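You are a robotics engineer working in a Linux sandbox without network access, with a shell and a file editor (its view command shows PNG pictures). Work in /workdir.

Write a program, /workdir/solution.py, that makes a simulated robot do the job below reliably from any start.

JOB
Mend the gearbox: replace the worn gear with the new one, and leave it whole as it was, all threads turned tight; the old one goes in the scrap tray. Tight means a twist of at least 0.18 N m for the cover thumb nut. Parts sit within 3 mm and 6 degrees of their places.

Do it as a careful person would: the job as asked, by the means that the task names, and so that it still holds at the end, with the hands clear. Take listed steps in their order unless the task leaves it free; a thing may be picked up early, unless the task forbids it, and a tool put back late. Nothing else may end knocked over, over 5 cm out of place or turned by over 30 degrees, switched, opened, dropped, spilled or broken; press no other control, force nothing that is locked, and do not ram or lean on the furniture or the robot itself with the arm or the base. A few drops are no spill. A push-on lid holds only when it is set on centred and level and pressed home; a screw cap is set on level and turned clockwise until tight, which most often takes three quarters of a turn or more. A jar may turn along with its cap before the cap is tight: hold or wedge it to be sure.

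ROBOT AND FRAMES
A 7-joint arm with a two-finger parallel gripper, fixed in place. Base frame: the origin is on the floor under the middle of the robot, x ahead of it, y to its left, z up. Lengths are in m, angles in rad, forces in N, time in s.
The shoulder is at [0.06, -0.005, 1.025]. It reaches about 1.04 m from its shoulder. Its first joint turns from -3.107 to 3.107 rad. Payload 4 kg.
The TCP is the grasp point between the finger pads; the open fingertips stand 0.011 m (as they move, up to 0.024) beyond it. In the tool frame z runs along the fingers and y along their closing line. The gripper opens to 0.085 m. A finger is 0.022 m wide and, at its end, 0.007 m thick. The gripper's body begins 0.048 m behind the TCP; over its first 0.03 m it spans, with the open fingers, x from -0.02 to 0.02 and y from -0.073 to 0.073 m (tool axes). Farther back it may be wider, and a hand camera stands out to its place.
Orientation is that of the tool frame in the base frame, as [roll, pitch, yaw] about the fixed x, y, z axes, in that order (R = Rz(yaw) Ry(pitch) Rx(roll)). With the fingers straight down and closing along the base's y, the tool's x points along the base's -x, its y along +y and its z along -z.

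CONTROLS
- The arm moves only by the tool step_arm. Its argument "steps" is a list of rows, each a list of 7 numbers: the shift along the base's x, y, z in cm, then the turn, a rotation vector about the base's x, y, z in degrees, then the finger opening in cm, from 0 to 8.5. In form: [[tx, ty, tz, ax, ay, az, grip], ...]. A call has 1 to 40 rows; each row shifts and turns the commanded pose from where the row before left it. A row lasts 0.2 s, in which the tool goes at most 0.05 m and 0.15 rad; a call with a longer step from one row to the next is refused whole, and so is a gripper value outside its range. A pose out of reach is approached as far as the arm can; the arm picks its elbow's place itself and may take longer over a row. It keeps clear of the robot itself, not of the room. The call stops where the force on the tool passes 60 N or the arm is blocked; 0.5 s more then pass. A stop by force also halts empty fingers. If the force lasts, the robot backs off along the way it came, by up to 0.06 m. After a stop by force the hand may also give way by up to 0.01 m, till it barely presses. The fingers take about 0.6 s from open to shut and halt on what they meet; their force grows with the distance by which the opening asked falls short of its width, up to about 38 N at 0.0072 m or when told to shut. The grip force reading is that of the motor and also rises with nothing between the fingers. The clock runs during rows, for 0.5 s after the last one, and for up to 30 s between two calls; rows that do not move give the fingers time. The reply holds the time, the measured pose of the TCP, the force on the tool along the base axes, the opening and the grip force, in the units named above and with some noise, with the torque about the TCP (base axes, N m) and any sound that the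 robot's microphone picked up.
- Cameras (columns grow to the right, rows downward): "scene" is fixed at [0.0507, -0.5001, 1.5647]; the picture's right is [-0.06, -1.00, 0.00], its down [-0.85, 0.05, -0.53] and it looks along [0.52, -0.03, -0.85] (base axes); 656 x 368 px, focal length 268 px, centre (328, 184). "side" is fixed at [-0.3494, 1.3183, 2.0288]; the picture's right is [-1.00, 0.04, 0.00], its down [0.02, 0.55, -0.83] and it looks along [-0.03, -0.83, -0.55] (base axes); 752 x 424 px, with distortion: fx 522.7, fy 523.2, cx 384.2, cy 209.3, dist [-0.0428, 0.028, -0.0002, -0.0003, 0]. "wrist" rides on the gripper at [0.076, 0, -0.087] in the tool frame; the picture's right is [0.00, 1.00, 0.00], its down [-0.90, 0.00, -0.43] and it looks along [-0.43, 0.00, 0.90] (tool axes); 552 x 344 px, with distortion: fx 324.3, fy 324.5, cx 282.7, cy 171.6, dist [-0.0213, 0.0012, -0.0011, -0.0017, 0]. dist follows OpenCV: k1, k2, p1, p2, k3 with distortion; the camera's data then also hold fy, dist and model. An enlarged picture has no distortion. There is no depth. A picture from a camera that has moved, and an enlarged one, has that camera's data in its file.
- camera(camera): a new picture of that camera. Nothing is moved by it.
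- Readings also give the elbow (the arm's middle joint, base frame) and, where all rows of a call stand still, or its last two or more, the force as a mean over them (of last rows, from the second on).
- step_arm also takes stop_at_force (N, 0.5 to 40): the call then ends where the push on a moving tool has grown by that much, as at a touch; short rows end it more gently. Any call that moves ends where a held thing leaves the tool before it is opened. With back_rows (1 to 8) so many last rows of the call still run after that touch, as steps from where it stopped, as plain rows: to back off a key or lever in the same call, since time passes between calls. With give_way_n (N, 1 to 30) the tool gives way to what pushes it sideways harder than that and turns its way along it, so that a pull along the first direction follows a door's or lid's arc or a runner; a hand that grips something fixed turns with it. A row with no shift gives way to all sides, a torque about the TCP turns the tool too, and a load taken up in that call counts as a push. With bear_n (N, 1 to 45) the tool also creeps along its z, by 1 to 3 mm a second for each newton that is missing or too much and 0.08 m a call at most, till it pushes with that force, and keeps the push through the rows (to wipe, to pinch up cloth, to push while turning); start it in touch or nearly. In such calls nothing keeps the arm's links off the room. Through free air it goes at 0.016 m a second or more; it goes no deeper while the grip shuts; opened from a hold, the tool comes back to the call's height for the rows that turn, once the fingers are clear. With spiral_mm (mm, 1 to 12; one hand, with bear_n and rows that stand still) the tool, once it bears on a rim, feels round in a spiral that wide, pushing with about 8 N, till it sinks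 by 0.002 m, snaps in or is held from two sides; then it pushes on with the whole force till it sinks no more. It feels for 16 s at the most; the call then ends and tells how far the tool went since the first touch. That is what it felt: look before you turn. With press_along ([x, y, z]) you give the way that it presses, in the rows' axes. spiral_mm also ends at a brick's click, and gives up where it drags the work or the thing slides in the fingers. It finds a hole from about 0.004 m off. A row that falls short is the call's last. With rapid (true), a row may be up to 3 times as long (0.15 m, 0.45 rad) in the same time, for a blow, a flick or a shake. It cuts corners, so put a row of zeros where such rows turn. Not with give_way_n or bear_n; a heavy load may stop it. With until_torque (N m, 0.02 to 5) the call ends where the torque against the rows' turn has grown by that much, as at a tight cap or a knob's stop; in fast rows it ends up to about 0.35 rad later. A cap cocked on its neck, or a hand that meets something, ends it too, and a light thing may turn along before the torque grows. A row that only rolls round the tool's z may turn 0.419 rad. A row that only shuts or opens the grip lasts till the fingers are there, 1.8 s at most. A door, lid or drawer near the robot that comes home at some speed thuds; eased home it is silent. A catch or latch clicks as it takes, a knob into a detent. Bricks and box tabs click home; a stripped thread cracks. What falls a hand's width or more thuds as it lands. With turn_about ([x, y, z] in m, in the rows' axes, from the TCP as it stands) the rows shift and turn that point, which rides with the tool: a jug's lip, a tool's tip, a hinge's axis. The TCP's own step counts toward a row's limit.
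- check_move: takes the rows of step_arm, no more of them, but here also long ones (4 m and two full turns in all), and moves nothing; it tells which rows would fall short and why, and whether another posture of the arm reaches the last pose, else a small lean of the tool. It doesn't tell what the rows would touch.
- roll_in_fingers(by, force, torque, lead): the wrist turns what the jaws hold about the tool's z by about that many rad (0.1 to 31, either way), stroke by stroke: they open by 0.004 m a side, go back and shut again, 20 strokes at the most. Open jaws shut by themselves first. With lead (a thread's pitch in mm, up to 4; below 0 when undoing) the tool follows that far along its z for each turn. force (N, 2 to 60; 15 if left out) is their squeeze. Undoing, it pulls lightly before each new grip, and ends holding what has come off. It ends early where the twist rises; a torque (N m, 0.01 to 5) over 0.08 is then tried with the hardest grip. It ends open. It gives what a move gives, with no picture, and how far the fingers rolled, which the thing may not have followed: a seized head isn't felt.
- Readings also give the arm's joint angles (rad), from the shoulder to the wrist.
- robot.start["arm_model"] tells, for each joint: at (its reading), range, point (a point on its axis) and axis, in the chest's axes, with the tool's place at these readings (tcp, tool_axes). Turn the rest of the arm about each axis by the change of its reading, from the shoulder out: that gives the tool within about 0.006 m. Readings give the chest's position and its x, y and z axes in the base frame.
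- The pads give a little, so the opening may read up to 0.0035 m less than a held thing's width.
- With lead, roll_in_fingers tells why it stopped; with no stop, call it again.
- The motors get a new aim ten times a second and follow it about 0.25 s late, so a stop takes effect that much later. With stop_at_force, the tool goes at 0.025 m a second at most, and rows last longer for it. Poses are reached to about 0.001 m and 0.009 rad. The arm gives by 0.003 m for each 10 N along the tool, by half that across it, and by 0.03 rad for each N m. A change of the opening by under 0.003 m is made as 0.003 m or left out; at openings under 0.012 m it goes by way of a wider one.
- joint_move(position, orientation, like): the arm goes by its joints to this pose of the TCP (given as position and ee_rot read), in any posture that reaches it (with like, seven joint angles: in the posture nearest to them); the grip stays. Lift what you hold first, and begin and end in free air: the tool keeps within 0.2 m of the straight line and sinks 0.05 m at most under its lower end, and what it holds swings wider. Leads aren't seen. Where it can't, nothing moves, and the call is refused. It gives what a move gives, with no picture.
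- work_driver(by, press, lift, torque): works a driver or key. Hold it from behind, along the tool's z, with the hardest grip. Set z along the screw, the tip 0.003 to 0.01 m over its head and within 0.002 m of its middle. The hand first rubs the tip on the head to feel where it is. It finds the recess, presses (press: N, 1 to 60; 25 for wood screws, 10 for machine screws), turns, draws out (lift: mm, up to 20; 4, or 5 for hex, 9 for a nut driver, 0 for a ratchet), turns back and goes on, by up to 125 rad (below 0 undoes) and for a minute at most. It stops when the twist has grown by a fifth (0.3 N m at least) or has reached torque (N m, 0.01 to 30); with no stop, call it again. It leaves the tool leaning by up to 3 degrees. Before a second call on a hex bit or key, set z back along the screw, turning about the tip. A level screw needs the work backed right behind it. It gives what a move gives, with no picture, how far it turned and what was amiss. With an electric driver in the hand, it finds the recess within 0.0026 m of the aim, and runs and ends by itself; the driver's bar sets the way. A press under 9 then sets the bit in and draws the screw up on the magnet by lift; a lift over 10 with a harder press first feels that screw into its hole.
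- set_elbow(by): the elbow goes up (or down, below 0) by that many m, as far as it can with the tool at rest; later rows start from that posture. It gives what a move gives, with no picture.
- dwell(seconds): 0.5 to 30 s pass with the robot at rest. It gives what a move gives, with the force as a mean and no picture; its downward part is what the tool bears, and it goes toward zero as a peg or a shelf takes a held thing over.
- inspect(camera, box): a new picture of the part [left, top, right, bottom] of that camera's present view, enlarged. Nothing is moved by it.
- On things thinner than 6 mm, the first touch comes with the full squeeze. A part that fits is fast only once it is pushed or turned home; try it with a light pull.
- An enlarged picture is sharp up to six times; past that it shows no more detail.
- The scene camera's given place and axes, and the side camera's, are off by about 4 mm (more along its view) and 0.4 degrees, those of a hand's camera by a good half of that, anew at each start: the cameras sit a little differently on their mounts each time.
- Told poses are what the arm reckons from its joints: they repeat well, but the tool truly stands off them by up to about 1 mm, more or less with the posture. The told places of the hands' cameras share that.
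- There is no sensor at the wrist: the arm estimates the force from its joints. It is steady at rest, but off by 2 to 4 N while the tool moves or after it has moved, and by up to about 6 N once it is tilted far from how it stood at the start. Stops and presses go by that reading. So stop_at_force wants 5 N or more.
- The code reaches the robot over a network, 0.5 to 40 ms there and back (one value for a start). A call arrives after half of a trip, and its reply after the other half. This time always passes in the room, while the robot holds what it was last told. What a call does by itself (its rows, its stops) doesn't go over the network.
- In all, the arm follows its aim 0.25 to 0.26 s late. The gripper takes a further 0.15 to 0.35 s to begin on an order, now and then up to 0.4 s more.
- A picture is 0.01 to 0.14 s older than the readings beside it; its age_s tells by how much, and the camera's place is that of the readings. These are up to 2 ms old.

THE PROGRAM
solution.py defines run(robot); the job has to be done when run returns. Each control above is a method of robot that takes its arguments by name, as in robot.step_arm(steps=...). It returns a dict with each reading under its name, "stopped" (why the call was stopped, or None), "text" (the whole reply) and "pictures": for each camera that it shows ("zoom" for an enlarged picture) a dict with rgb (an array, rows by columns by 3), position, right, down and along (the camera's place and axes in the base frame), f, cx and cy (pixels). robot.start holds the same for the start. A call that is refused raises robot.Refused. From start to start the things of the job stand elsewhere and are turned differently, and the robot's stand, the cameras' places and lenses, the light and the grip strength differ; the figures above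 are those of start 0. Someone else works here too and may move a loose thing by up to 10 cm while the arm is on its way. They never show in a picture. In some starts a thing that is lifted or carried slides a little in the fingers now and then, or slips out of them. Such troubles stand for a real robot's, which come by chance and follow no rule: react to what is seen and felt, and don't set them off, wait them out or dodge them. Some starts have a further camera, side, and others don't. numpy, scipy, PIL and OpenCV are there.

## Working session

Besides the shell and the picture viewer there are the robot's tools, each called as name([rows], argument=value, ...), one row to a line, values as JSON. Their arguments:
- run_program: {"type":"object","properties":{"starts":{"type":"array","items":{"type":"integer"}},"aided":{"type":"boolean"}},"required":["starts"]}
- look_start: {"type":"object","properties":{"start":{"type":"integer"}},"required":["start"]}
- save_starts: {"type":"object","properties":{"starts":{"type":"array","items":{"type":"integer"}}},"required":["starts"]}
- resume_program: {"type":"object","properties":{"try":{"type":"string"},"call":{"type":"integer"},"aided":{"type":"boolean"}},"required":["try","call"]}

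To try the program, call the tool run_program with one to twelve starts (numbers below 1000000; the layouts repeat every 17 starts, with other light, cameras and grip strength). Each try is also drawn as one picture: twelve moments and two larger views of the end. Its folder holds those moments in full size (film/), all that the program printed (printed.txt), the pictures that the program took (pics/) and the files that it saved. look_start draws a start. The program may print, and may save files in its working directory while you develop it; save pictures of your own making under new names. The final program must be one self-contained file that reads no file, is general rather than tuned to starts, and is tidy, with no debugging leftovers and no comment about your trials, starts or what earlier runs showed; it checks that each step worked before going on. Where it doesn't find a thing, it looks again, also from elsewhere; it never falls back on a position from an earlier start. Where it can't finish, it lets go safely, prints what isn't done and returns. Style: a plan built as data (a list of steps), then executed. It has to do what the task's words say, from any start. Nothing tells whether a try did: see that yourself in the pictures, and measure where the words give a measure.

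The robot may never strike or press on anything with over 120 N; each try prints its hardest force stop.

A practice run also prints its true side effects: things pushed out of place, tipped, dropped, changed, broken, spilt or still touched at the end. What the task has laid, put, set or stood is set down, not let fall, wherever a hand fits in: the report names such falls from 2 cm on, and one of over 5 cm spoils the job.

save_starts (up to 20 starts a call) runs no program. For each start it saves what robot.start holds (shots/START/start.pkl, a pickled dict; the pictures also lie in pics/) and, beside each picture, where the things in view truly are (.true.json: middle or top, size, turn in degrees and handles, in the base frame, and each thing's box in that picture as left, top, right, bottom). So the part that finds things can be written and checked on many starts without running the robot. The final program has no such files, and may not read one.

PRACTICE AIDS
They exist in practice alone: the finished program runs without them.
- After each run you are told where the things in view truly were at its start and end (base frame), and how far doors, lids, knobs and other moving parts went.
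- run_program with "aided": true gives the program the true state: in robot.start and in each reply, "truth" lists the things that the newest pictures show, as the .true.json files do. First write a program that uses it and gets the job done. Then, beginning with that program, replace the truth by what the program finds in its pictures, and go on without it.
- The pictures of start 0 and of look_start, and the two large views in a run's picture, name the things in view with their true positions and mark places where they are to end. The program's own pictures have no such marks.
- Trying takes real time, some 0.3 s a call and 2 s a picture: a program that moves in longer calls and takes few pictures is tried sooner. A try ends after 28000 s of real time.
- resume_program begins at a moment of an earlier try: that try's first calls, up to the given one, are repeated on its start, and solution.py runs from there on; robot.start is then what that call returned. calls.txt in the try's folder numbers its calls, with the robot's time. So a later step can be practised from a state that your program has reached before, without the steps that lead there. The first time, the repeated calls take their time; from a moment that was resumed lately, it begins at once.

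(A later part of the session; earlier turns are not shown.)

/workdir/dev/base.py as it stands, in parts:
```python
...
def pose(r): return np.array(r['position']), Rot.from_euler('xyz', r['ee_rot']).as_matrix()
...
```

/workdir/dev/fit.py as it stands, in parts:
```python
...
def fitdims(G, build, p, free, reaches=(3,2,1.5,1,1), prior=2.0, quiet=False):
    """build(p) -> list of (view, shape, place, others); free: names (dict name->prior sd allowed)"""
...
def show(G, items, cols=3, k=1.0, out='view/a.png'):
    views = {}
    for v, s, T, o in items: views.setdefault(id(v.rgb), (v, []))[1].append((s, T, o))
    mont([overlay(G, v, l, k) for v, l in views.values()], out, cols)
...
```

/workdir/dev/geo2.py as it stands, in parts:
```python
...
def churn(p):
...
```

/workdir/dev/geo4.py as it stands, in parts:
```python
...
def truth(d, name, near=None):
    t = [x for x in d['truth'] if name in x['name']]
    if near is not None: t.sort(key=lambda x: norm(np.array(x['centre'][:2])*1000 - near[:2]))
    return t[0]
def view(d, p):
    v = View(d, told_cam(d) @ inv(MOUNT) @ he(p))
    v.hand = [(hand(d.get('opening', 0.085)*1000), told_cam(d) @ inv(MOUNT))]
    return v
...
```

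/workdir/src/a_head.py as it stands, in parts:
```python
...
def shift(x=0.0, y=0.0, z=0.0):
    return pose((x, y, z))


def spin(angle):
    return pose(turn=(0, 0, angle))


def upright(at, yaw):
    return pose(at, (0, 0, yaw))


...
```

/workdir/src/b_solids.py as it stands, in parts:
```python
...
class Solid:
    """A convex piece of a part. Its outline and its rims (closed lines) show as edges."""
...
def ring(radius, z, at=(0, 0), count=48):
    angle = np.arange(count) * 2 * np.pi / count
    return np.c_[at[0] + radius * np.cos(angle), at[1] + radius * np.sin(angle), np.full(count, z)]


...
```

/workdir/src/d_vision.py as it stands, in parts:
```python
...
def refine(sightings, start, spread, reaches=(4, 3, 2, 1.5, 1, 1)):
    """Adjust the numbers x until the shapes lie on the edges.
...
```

View /workdir/view/a.png

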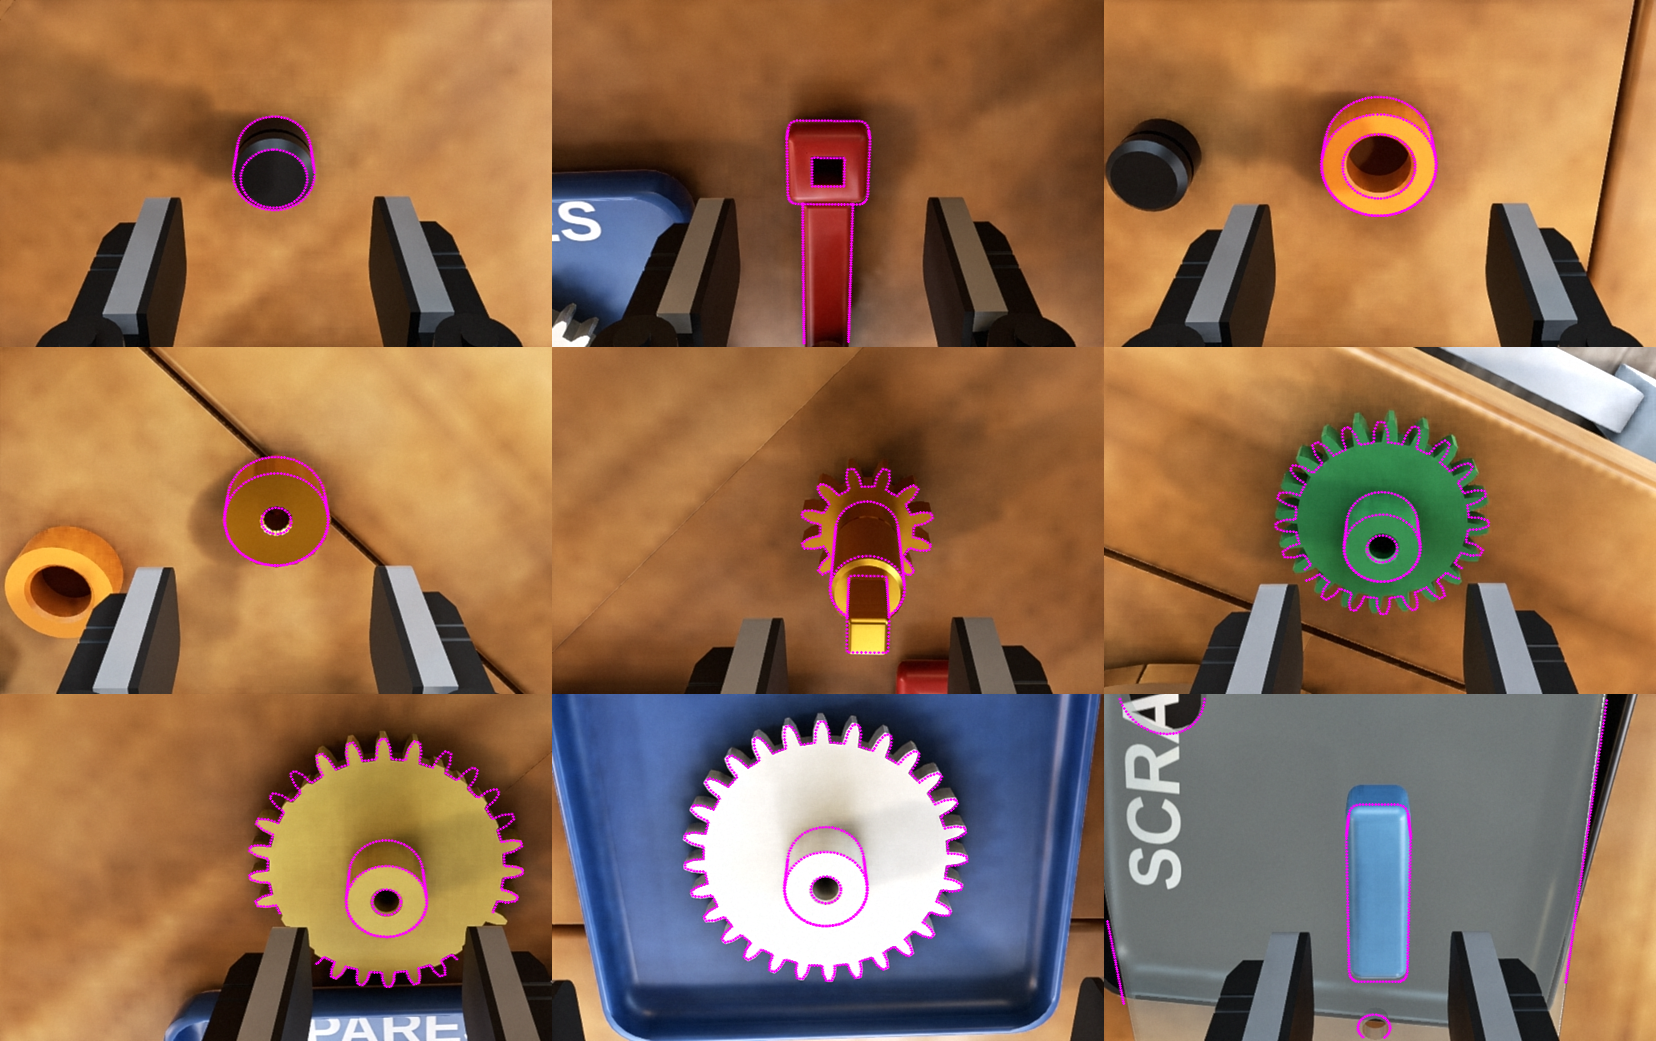

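```bash
cd /workdir; cat > dev/geo5.py <<'EOF'
from geo4 import *
p.update(grph=9, tx1=8)
def load(*ns): return [view(pic('runs/' + n), p) for n in ns]
def at(p, k, base):
    return base @ pose((p.setdefault(k+'x', 0), p.setdefault(k+'y', 0), p.setdefault(k+'z', 0)), (p.setdefault(k+'a', 0), p.setdefault(k+'b', 0), 0)) @ spin(p.setdefault(k+'c', 0))
def free(k, s, sd=2): return {k + c: (sd if c in 'xyz' else 3) for c in s}
CH = upright((459.6, -476.2, 748), -135)
def seat(p, k): 
    return {'big': shift(0,0,114), 'green': shift(p['gx'],0,114), 'pin': shift(p['px'],p['py'],114), 'cov': shift(0,0,148), 'nA': shift(p['ax'],p['ay'],153), 'nB': shift(p['bx'],p['by'],153), 'col': shift(p['px'],p['py'],153), 'crk': shift(p['px'],p['py'],165), 'cap': shift(p['px'],p['py'],176)}[k]
F = dict(big=big, green=green, pin=pinion, cov=cover, nA=nut, nB=nut, col=collar, crk=crank, cap=cap)
def scene(p, tag, vs, keys, shown=None):
    C = at(p, tag + 'C', CH)
    bodies = [(churn(p), C)] + [(F[k](p), at(p, tag + k, C @ seat(p, k))) for k in keys]
    return [(v, s, T, [b for b in bodies if b[0] is not s]) for v in vs for (s, T), k in zip(bodies, ['C'] + keys) if shown is None or k in shown]
def lone(p, tag, n, f, nm):
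    if tag not in CACHE:
        d = pic('runs/' + n); t = truth(d, nm, np.array(d['tcp'])*1000)
        c = np.vstack([s.corners for s in f(p)]); mid = (c.max(0) + c.min(0))/2; mid[2] = 0
        CACHE[tag] = view(d, p), upright((t['centre'][0]*1000, t['centre'][1]*1000 + 1, round(t['foot_top_z'][0]*250)*4), t['yaw']) @ pose(-mid)
    v, T = CACHE[tag]
    return [(v, f(p), at(p, tag, T), [])]
CACHE = {}
if __name__ == '__main__':
    op = load(*[f'014_start0/open_{y}' for y in (135, 225, 45, -20)], '014_start0/pinion_before')
    def build(p): return scene(p, 'o', op, ['big', 'green', 'pin']) + lone(p, 't1', '014_start0/pinion_table', pinion, 'pinion') + lone(p, 't2', '014_start0/green_table', green, 'green') + lone(p, 't3', '014_start0/new_tray', big, 'new')
    build(p)
    poses = {**free('oC', 'xyc'), **free('obig', 'xyc', .5), **free('ogreen', 'xyc', .5), **free('opin', 'abc'), **free('t1', 'xyc'), **free('t2', 'xyc'), **free('t3', 'xyc')}
    p = fitdims(G, build, p, poses, (3, 2))
    p = fitdims(G, build, p, {**poses, **dict(tipr=.5, midr=.5, rootr=.5, bigt=1, bigh=1, bigr=1, bore=1, grhi=1, grh=1, grr=1, pihi=1, pish=2, pir=1, pitop=1, pisq=.5)}, (2, 1.5, 1))
    json.dump(p, open('dev/p_5.json', 'w'))
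    show(G, build(p), 3, 1)
EOF
time python dev/geo5.py
```

```text
match 0.63 oCx=-0.96±0.04 oCy=0.32±0.04 oCc=0.02±0.06 obigx=-0.41±0.06 obigy=-0.20±0.06 obigc=0.26±0.10 ogreenx=0.62±0.08 ogreeny=-0.14±0.09 ogreenc=1.54±0.21 opina=-0.06±0.10 opinb=0.40±0.08 opinc=-1.17±0.25 t1x=-0.19±0.04 t1y=1.02±0.08 t1c=-0.22±0.36 t2x=0.06±0.07 t2y=-0.63±0.09 t2c=0.25±0.34 t3x=-0.15±0.05 t3y=0.40±0.05 t3c=0.60±0.08
match 0.76 oCx=-1.04±0.05 oCy=0.36±0.05 oCc=0.02±0.08 obigx=-0.34±0.07 obigy=-0.24±0.06 obigc=0.27±0.12 ogreenx=-0.31±0.07 ogreeny=0.09±0.09 ogreenc=4.24±0.16 opina=0.07±0.11 opinb=0.41±0.09 opinc=-1.11±0.27 t1x=-0.18±0.05 t1y=0.91±0.09 t1c=-0.06±0.38 t2x=0.07±0.06 t2y=-0.92±0.10 t2c=-0.50±0.36 t3x=-0.16±0.05 t3y=0.40±0.07 t3c=0.60±0.08 tipr=2.26±0.06 midr=0.07±0.13 rootr=-3.15±0.04 bigt=8.04±0.11 bigh=23.92±0.16 bigr=10.09±0.04 bore=3.92±0.12 grhi=16.95±0.13 grh=30.78±0.15 grr=9.08±0.04 pihi=17.18±0.14 pish=51.68±0.17 pir=7.97±0.04 pitop=69.34±0.24 pisq=3.89±0.04
real	0m31.763s
user	0m31.051s
sys	0m0.147s
```

View /workdir/view/a.png

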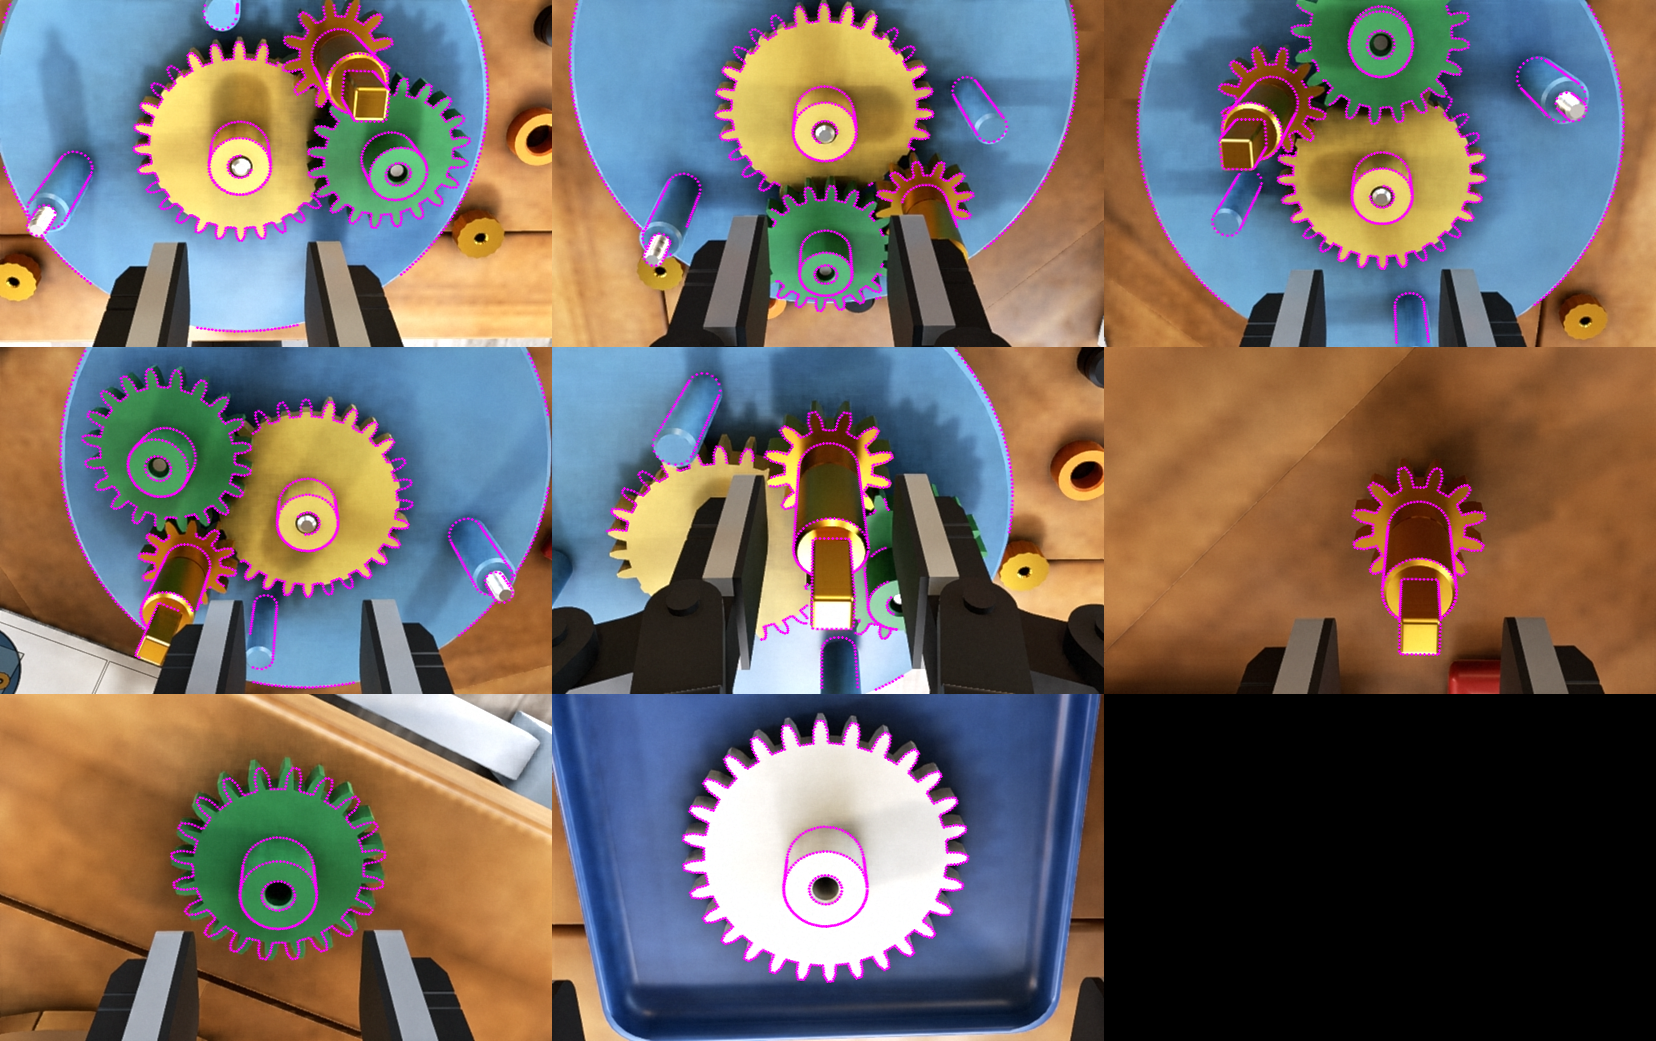

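```bash
cd /workdir; cat > dev/geo6.py <<'EOF'
from geo5 import *
import geo4, geo5
p.update(json.load(open('dev/p_5.json'))); p.update(grph=13.2, grlo=9, grhi=17, pilo=9, pihi=17, t2c=0, tx0=-36.5, tx1=7.5)
if __name__ == '__main__':
    al = load(*[f'004_start0/cal_{y}' for y in (135, 225, 45, -45)], '003_start0/pics/016_zoom', '003_start0/pics/017_zoom')
    cv = load('010_start0/cover_135', '010_start0/cover_45', '010_start0/cover_225')
    def build(p): return (scene(p, 'a', al, ['cov', 'nA', 'nB', 'col', 'crk', 'cap']) + scene(p, 'c', cv, ['cov', 'pin'])
        + lone(p, 't4', '006_start0/cap_table', cap, 'cap') + lone(p, 't5', '006_start0/crank_table', crank, 'crank') + lone(p, 't2', '014_start0/green_table', green, 'green'))
    build(p)
    poses = {**free('aC', 'xyc'), **free('cC', 'xyc'), **free('acov', 'xy', .3), **free('ccov', 'xyc', .3), **free('cpin', 'abc'), **free('anA', 'xy', .3), **free('anB', 'xy', .3), **free('acol', 'xy', 1), **free('acrk', 'xyzabc', 1), **free('acap', 'xyzab', 1), **free('t4', 'xy'), **free('t5', 'xycb'), **free('t2', 'xyc')}
    p = fitdims(G, build, p, {**poses, **dict(cx0=2, cx1=2, cy0=2, cy1=2, tx0=3, tx1=3, ty0=2, ty1=2, hx0=2, htop=2)}, (4, 3, 2))
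    p = fitdims(G, build, p, {**poses, **dict(cx0=2, cx1=2, cy0=2, cy1=2, tx0=3, tx1=3, ty0=2, ty1=2, tabh=1, tabr=1, hA=1, hP=1, nutr=1, nutn=1, nutlo=1, nuth=1, nutb=1, colr=1, colh=1, capr=1, capr2=1, caph=1, capc=1, capcr=1, hub=1, hubh=1, hubr=1, armw=1, armlo=1, armhi=1, arml=2, hx0=2, hr=1, htop=2, hc1=2, hc2=2, hr2=2, hole=.5)}, (2, 1.5, 1))
    json.dump(p, open('dev/p_6.json', 'w'))
    show(G, build(p), 3, 1)
EOF
time python dev/geo6.py
```

```text
match 0.55 aCx=-1.01±0.04 aCy=0.37±0.06 aCc=0.27±0.05 cCx=-0.93±0.06 cCy=0.06±0.06 cCc=0.20±0.09 acovx=0.18±0.17 acovy=-0.02±0.16 ccovx=0.11±0.16 ccovy=-0.00±0.16 ccovc=0.10±0.12 cpina=-0.09±0.15 cpinb=0.63±0.16 cpinc=-1.26±0.39 anAx=0.11±0.08 anAy=-0.17±0.11 anBx=0.11±0.07 anBy=-0.07±0.09 acolx=1.07±0.13 acoly=-0.67±0.11 acrkx=0.65±0.11 acrky=-0.39±0.11 acrkz=0.73±0.10 acrka=-1.05±0.32 acrkb=-1.62±0.15 acrkc=0.26±0.14 acapx=0.81±0.13 acapy=0.11±0.17 acapz=-0.58±0.07 acapa=0.34±0.60 acapb=-1.13±0.45 t4x=-0.15±0.11 t4y=0.37±0.08 t5x=0.68±0.23 t5y=-0.14±0.11 t5c=-0.59±0.19 t5b=-0.34±1.81 t2x=0.08±0.04 t2y=-0.88±0.05 t2c=-0.60±0.12 cx0=-73.62±0.18 cx1=82.09±0.22 cy0=-63.59±0.16 cy1=55.41±0.17 tx0=-34.15±0.20 tx1=8.38±0.19 ty0=-20.23±0.17 ty1=-6.00±0.17 hx0=66.18±0.15 htop=45.57±0.52
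match 0.58 aCx=-1.04±0.05 aCy=0.38±0.07 aCc=0.26±0.06 cCx=-1.04±0.08 cCy=0.04±0.07 cCc=0.28±0.11 acovx=0.35±0.20 acovy=0.03±0.18 ccovx=-0.09±0.19 ccovy=0.02±0.17 ccovc=0.05±0.15 cpina=0.08±0.18 cpinb=0.88±0.20 cpinc=-1.36±0.46 anAx=0.10±0.09 anAy=-0.18±0.13 anBx=0.08±0.09 anBy=-0.07±0.11 acolx=1.15±0.21 acoly=-0.85±0.19 acrkx=0.44±0.16 acrky=-0.53±0.12 acrkz=0.84±0.20 acrka=-1.17±0.40 acrkb=-1.72±0.17 acrkc=0.14±0.15 acapx=0.87±0.17 acapy=0.55±0.17 acapz=-0.44±0.47 acapa=1.12±0.40 acapb=-1.71±0.47 t4x=-0.16±0.26 t4y=0.35±0.08 t5x=0.62±0.28 t5y=-0.12±0.14 t5c=-0.45±0.24 t5b=0.32±2.29 t2x=0.08±0.05 t2y=-0.88±0.06 t2c=-0.63±0.15 cx0=-73.95±0.20 cx1=81.93±0.26 cy0=-63.65±0.18 cy1=55.15±0.18 tx0=-34.19±0.26 tx1=8.21±0.23 ty0=-20.32±0.19 ty1=-5.95±0.19 tabh=23.12±0.06 tabr=2.73±0.30 hA=4.38±0.34 hP=9.16±0.21 nutr=13.37±0.04 nutn=7.64±0.12 nutlo=4.74±0.12 nuth=15.84±0.04 nutb=4.08±0.10 colr=14.79±0.15 colh=12.34±0.11 capr=10.39±0.13 capr2=10.26±0.19 caph=16.47±0.47 capc=2.09±0.39 capcr=1.93±0.16 hub=10.90±0.12 hubh=11.21±0.41 hubr=2.07±0.40 armw=6.73±0.06 armlo=1.42±0.25 armhi=9.38±0.20 arml=76.25±0.35 hx0=66.18±0.23 hr=9.28±0.13 htop=45.64±0.66 hc1=7.15±0.60 hc2=4.86±0.71 hr2=3.96±1.45 hole=4.43±0.33
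real	2m39.545s
user	2m39.442s
sys	0m0.442s
```

View /workdir/view/a.png

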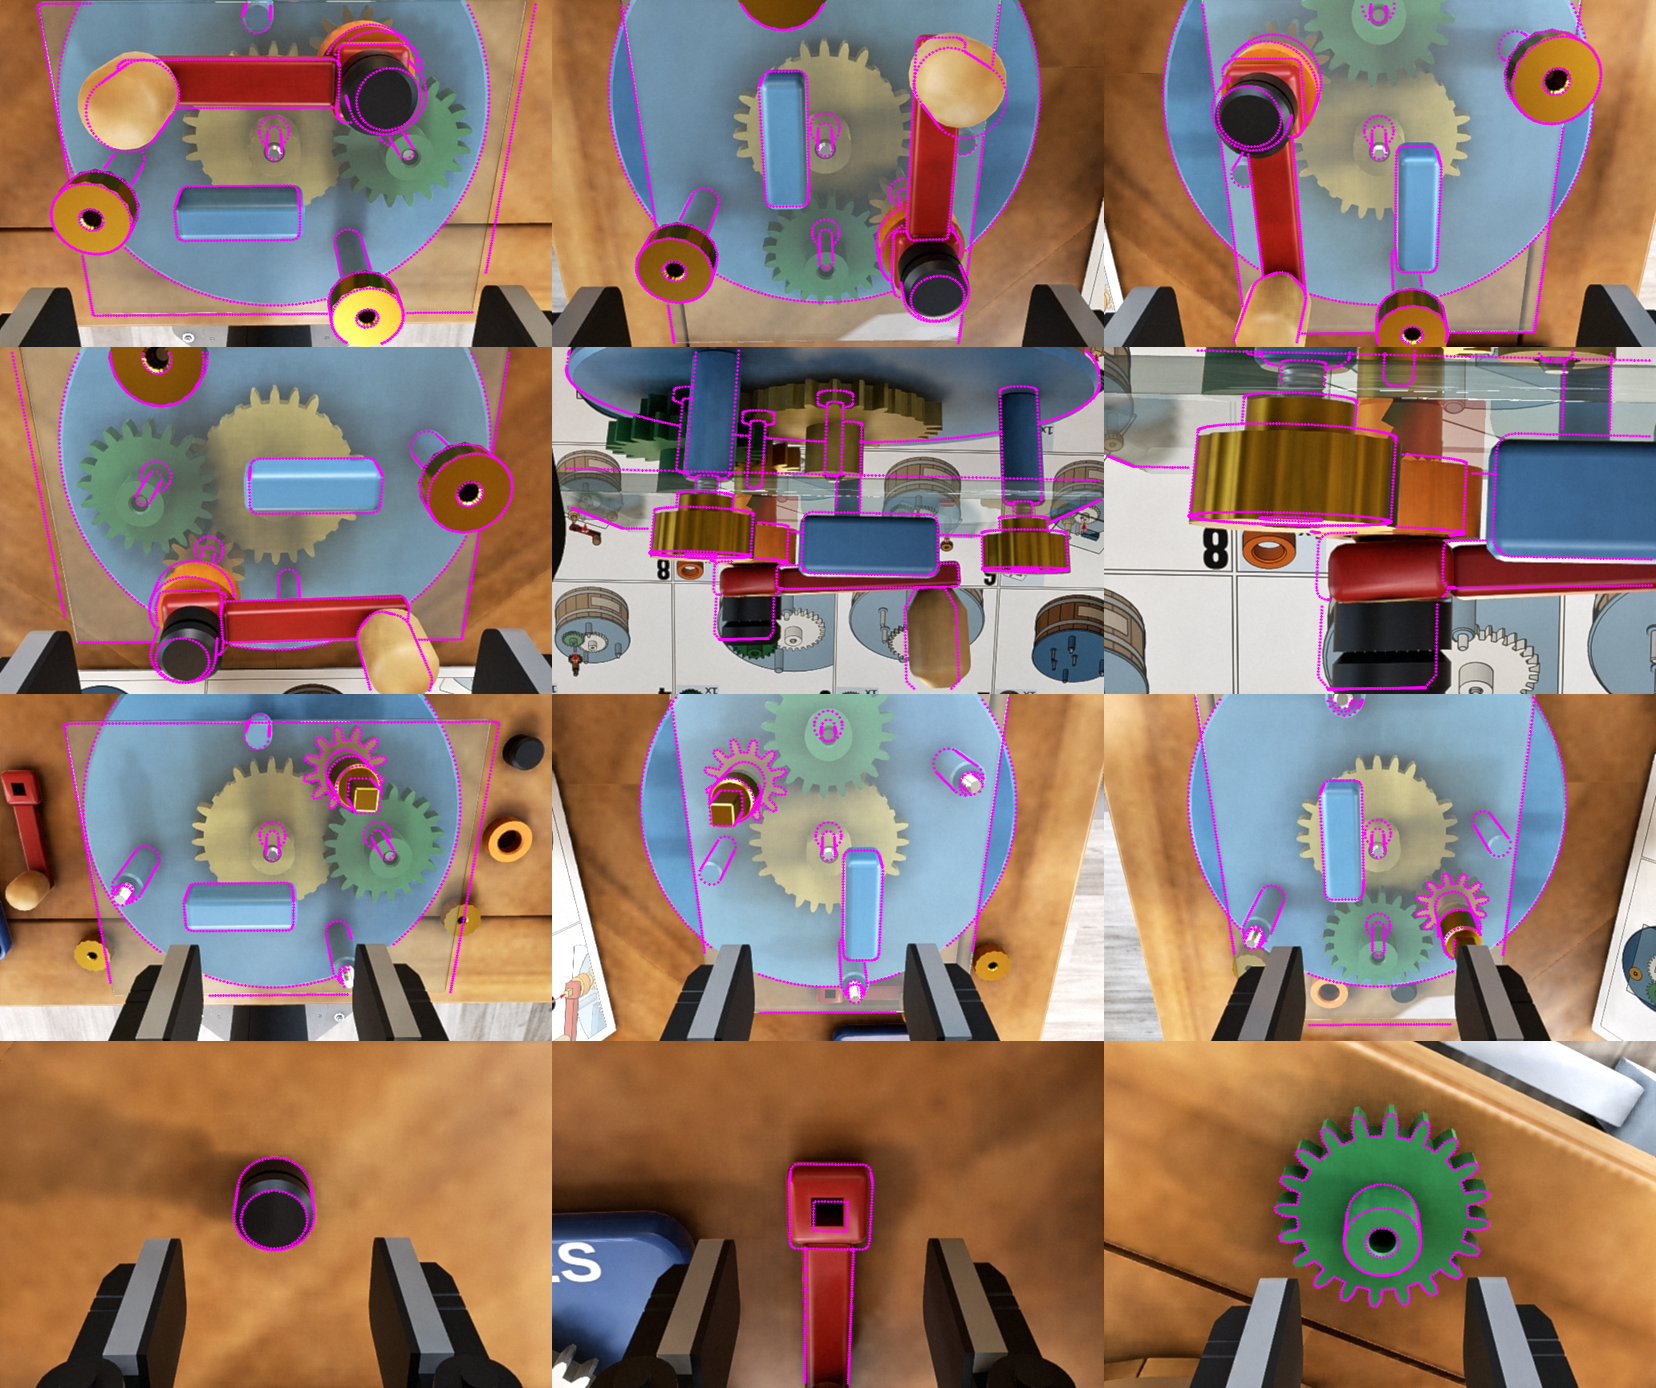

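```bash
cd /workdir; cat > dev/geo7.py <<'EOF'
from geo5 import *
p.update(json.load(open('dev/p_6.json'))); p.update(cx0=-74.5, cx1=79.5, cy0=-64, cy1=56, acolx=-1.3, acoly=0, acrkx=-2, acrky=0, acrka=0, acrkb=-3, acrkz=0.5, acapx=-2.5, acapy=0, acapa=0, acapb=-2, acapz=0, colr=15, colh=12, hx0=68, t5x=0)
if __name__ == '__main__':
    al = load(*[f'004_start0/cal_{y}' for y in (135, 225, 45, -45)], '003_start0/pics/016_zoom')
    def build(p): return (scene(p, 'a', al, ['cov', 'col', 'crk', 'cap'], ['cov', 'col', 'crk', 'cap']) + lone(p, 't5', '006_start0/crank_table', crank, 'crank'))
    build(p)
    poses = {**free('acol', 'xy', 1), **free('acrk', 'xyzabc', 1), **free('acap', 'xyzab', 1), **free('t5', 'xycb')}
    p = fitdims(G, build, p, {**poses, **dict(cx0=2, cx1=2, cy0=2, cy1=2, hx0=2, htop=2)}, (4, 3, 2))
    p = fitdims(G, build, p, {**poses, **dict(cx0=2, cx1=2, cy0=2, cy1=2, colr=1, colh=1, capr=1, capr2=1, caph=1, capc=1, capcr=1, hub=1, hubh=1, hubr=1, armw=1, armlo=1, armhi=1, arml=2, hx0=2, hr=1, htop=2, hc1=2, hc2=2, hr2=2, hole=.5)}, (2, 1.5, 1))
    json.dump(p, open('dev/p_7.json', 'w'))
    show(G, build(p), 3, 1)
EOF
time python dev/geo7.py
```

```text
match 0.62 acolx=-1.35±0.08 acoly=-0.14±0.07 acrkx=-1.64±0.10 acrky=0.14±0.08 acrkz=0.87±0.15 acrka=-0.96±0.34 acrkb=-3.36±0.19 acrkc=0.53±0.12 acapx=-1.42±0.15 acapy=0.05±0.16 acapz=-0.42±0.10 acapa=0.41±0.68 acapb=-1.70±0.63 t5x=0.38±0.19 t5y=-0.18±0.10 t5c=-0.48±0.19 t5b=1.35±1.38 cx0=-73.72±0.09 cx1=79.31±0.07 cy0=-63.61±0.08 cy1=55.40±0.09 hx0=67.53±0.15 htop=44.65±0.28
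match 0.63 acolx=-1.39±0.09 acoly=-0.03±0.08 acrkx=-1.56±0.13 acrky=-0.01±0.11 acrkz=0.84±0.27 acrka=-0.91±0.43 acrkb=-3.38±0.23 acrkc=0.38±0.16 acapx=-1.39±0.17 acapy=-0.04±0.20 acapz=-0.45±0.71 acapa=-0.02±0.86 acapb=-1.74±0.71 t5x=0.41±0.26 t5y=-0.01±0.14 t5c=-0.37±0.24 t5b=1.59±1.41 cx0=-73.65±0.12 cx1=79.39±0.09 cy0=-63.67±0.09 cy1=55.47±0.11 colr=15.08±0.06 colh=11.68±0.18 capr=10.47±0.11 capr2=10.40±0.23 caph=16.42±0.71 capc=2.10±0.34 capcr=1.97±0.13 hub=10.76±0.12 hubh=11.38±0.53 hubr=1.81±0.47 armw=6.82±0.07 armlo=1.70±0.26 armhi=9.47±0.21 arml=75.72±0.64 hx0=67.33±0.20 hr=9.54±0.12 htop=44.64±0.44 hc1=6.95±0.72 hc2=5.07±0.67 hr2=3.83±0.98 hole=4.73±0.21
real	0m32.962s
user	0m32.173s
sys	0m0.233s
```

View /workdir/view/a.png

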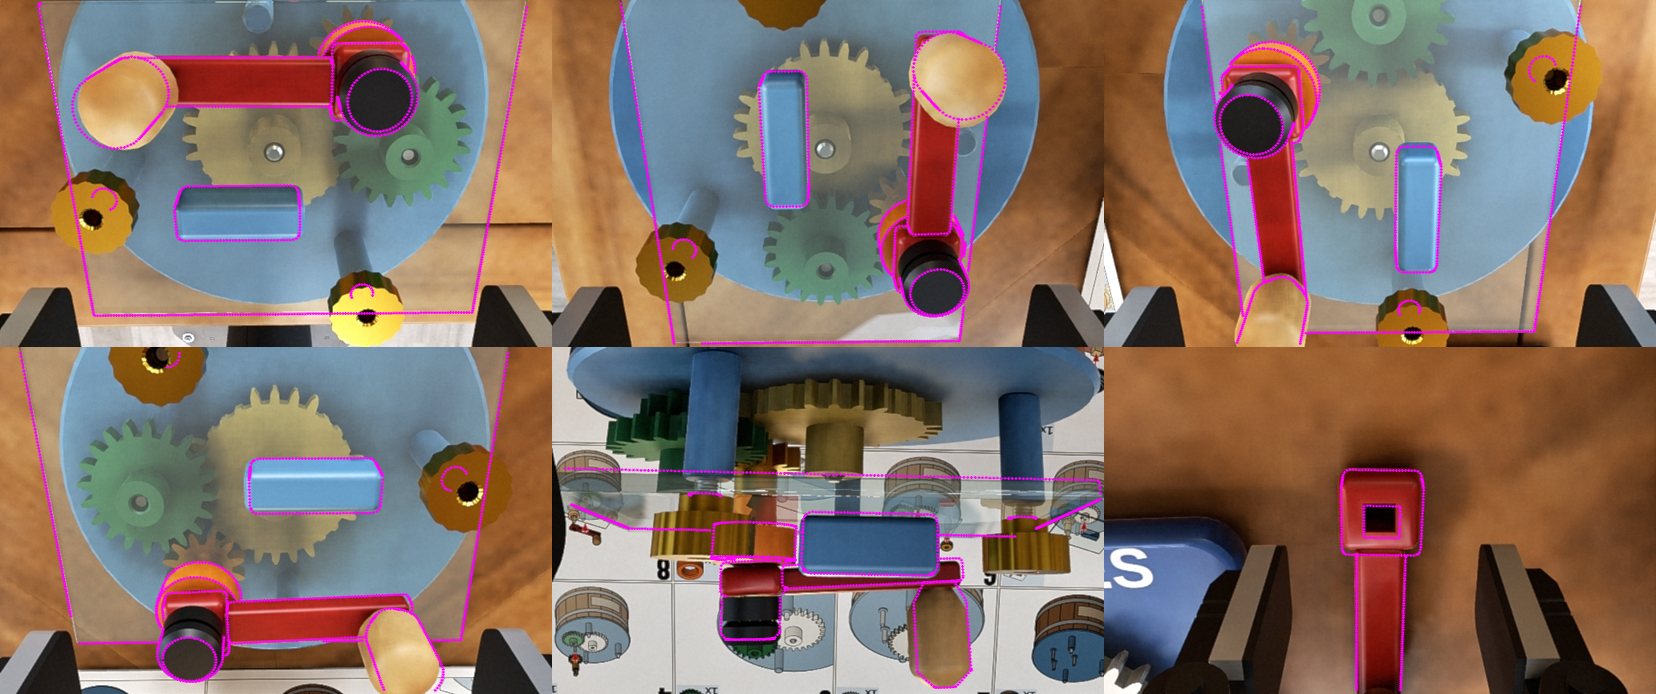

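```bash
cd /workdir; cat > dev/geo8.py <<'EOF'
from geo5 import *
p.update(json.load(open('dev/p_7.json'))); p.update(hr=10.8, hx0=66, hr2=5, tw=65, th_=16, ti=62, tr=8)
def rounded(half, r, z):
    return np.vstack([ring(r, z, (sx*(half-r), sy*(half-r)), 24)[k*6:k*6+7 if k < 3 else None] for k, (sx, sy) in enumerate([(1,1),(-1,1),(-1,-1),(1,-1)])])
def tray(p):
    return [Solid(np.vstack([rounded(p['tw'], p['tr'], 0), rounded(p['tw'], p['tr'], p['th_'])]), [rounded(p['ti'], p['tr']-2, p['th_'])], clear=True)]
if __name__ == '__main__':
    al = load(*[f'004_start0/cal_{y}' for y in (135, 225, 45, -45)], '003_start0/pics/016_zoom')
    def build(p): return scene(p, 'a', al, ['cov', 'col', 'crk', 'cap'], ['crk'])
    p = fitdims(G, build, p, {**free('acrk', 'xyzabc', 1), **dict(hx0=2, hr=1, htop=2, hc1=2, hc2=2, hr2=2, hlo=1)}, (3, 2, 1.5, 1))
    items = build(p)[:3]
    for n in ['014_start0/new_tray', '019_start1/far', '019_start8/far']:
        d = pic('runs/' + n); v = view(d, p); t = truth(d, 'spares'); S = tray(p)
        T0 = upright((t['centre'][0]*1000, t['centre'][1]*1000, 748), t['yaw'])
        x, m = refine(lambda x: [(v, S, T0 @ upright((x[0], x[1], 0), x[2]), [])], [0,0,0], [2,2,2], (6,4,3,2,1.5,1)); print(x, m)
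        items.append((v, S, T0 @ upright((x[0], x[1], 0), x[2]), []))
        for t in d['truth']:
            if 'scrap' in t['name']:
                T0 = upright((t['top'][0]*1000, t['top'][1]*1000, 748), t['yaw'])
                x, m = refine(lambda x: [(v, S, T0 @ upright((x[0], x[1], 0), x[2]), [])], [0,0,0], [2,2,2], (6,4,3,2,1.5,1)); print(x, m)
                items.append((v, S, T0 @ upright((x[0], x[1], 0), x[2]), []))
    show(G, items, 3, 1)
EOF
time python dev/geo8.py; python - <<'EOF'
import pickle,json
s=pickle.load(open('/workdir/shots/3/start.pkl','rb'))
print([k for k in s]); print({k:(v if k!='rgb' else v.shape) for k,v in s['pictures']['wrist'].items()}); print(s['arm_model']); print({k:v for k,v in s.items() if k not in('pictures','arm_model','text')})
EOF
```

```text
match 0.76 acrkx=-1.45±0.12 acrky=-0.30±0.10 acrkz=0.92±0.14 acrka=-0.52±0.32 acrkb=-3.48±0.17 acrkc=0.00±0.15 hx0=65.81±0.14 hr=11.10±0.06 htop=44.31±0.52 hc1=7.75±0.54 hc2=7.95±0.57 hr2=5.60±0.70 hlo=9.62±0.24
[-1.08 -0.05  0.77] 0.7648815421553256
[0. 0. 0.] 0.0
[-0.59  0.01 -0.64] 0.5757828915416076
[ 0.55 -1.92  0.24] 0.6723155114826866
['stopped', 'text', 'clock', 'position', 'ee_rot', 'contact_force', 'wrist_torque', 'opening', 'finger_force', 'joint angles', 'elbow', 'chest position', 'chest axes', 'pictures', 'arm_model']
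{'position': array([-0.0415, -0.3758,  1.2288]), 'right': array([-0.0011,  1.    , -0.    ]), 'down': array([0.9035, 0.001 , 0.4287]), 'along': array([ 4.287e-01,  5.000e-04, -9.035e-01]), 'f': 324.3, 'cx': 282.7, 'cy': 171.6, 'fy': 324.5, 'dist': array([-0.0213,  0.0012, -0.0011, -0.0017,  0.    ]), 'model': 'radial', 'age_s': 0.092, 'rgb': (344, 552, 3)}
{'at': [-1.39958, 0.14312, 0.29636, 1.39958, -0.04171, 1.60518, -1.44967], 'range': [[-3.05433, 3.05433], [-2.19911, 2.19911], [-3.05433, 3.05433], [0.03491, 2.53073], [-3.05433, 3.05433], [-2.04204, 2.04204], [-3.05433, 3.05433]], 'point': [[0.06, 0.0, -0.1284], [0.0547, -0.0009, 0.0], [0.0535, -0.0316, 0.2082], [0.065, -0.0619, 0.4162], [0.0462, -0.2695, 0.4231], [0.0336, -0.3746, 0.4267], [0.0337, -0.3746, 0.2592]], 'axis': [[0.0, 0.0, 1.0], [0.9854, 0.1703, 0.0], [-0.0243, 0.1406, -0.9898], [0.9917, -0.122, -0.0417], [0.1206, 0.9921, -0.0343], [0.9927, -0.1206, 0.0001], [-0.0001, -0.0001, 1.0]], 'slides': [False, False, False, False, False, False, False], 'tcp': [0.0338, -0.3746, 0.1172], 'tool_axes': [[-1.0, -0.0002, -0.0001], [-0.0002, 1.0, 0.0001], [0.0001, 0.0001, -1.0]]}
{'stopped': None, 'clock': 0.0, 'position': [0.0338, -0.3747, 1.142], 'ee_rot': [3.142, 0.0, -3.141], 'contact_force': [-0.1, 0.0, 0.0], 'wrist_torque': [0.01, 0.01, 0.01], 'opening': 0.085, 'finger_force': 0.1, 'joint angles': [-1.4, 0.143, 0.297, 1.4, -0.042, 1.606, -1.45], 'elbow': [0.0651, -0.0621, 1.4412], 'chest position': [0.0001, 0.0001, 1.0246], 'chest axes': [[1.0, 0.0002, 0.0], [-0.0002, 1.0, 0.0], [0.0, 0.0, 1.0]]}Traceback (most recent call last):
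  File "/workdir/dev/geo8.py", line 19, in <module>
    T0 = upright((t['top'][0]*1000, t['top'][1]*1000, 748), t['yaw'])
                  ~^^^^^^^
KeyError: 'top'

real	0m3.694s
user	0m3.490s
sys	0m0.144s
```

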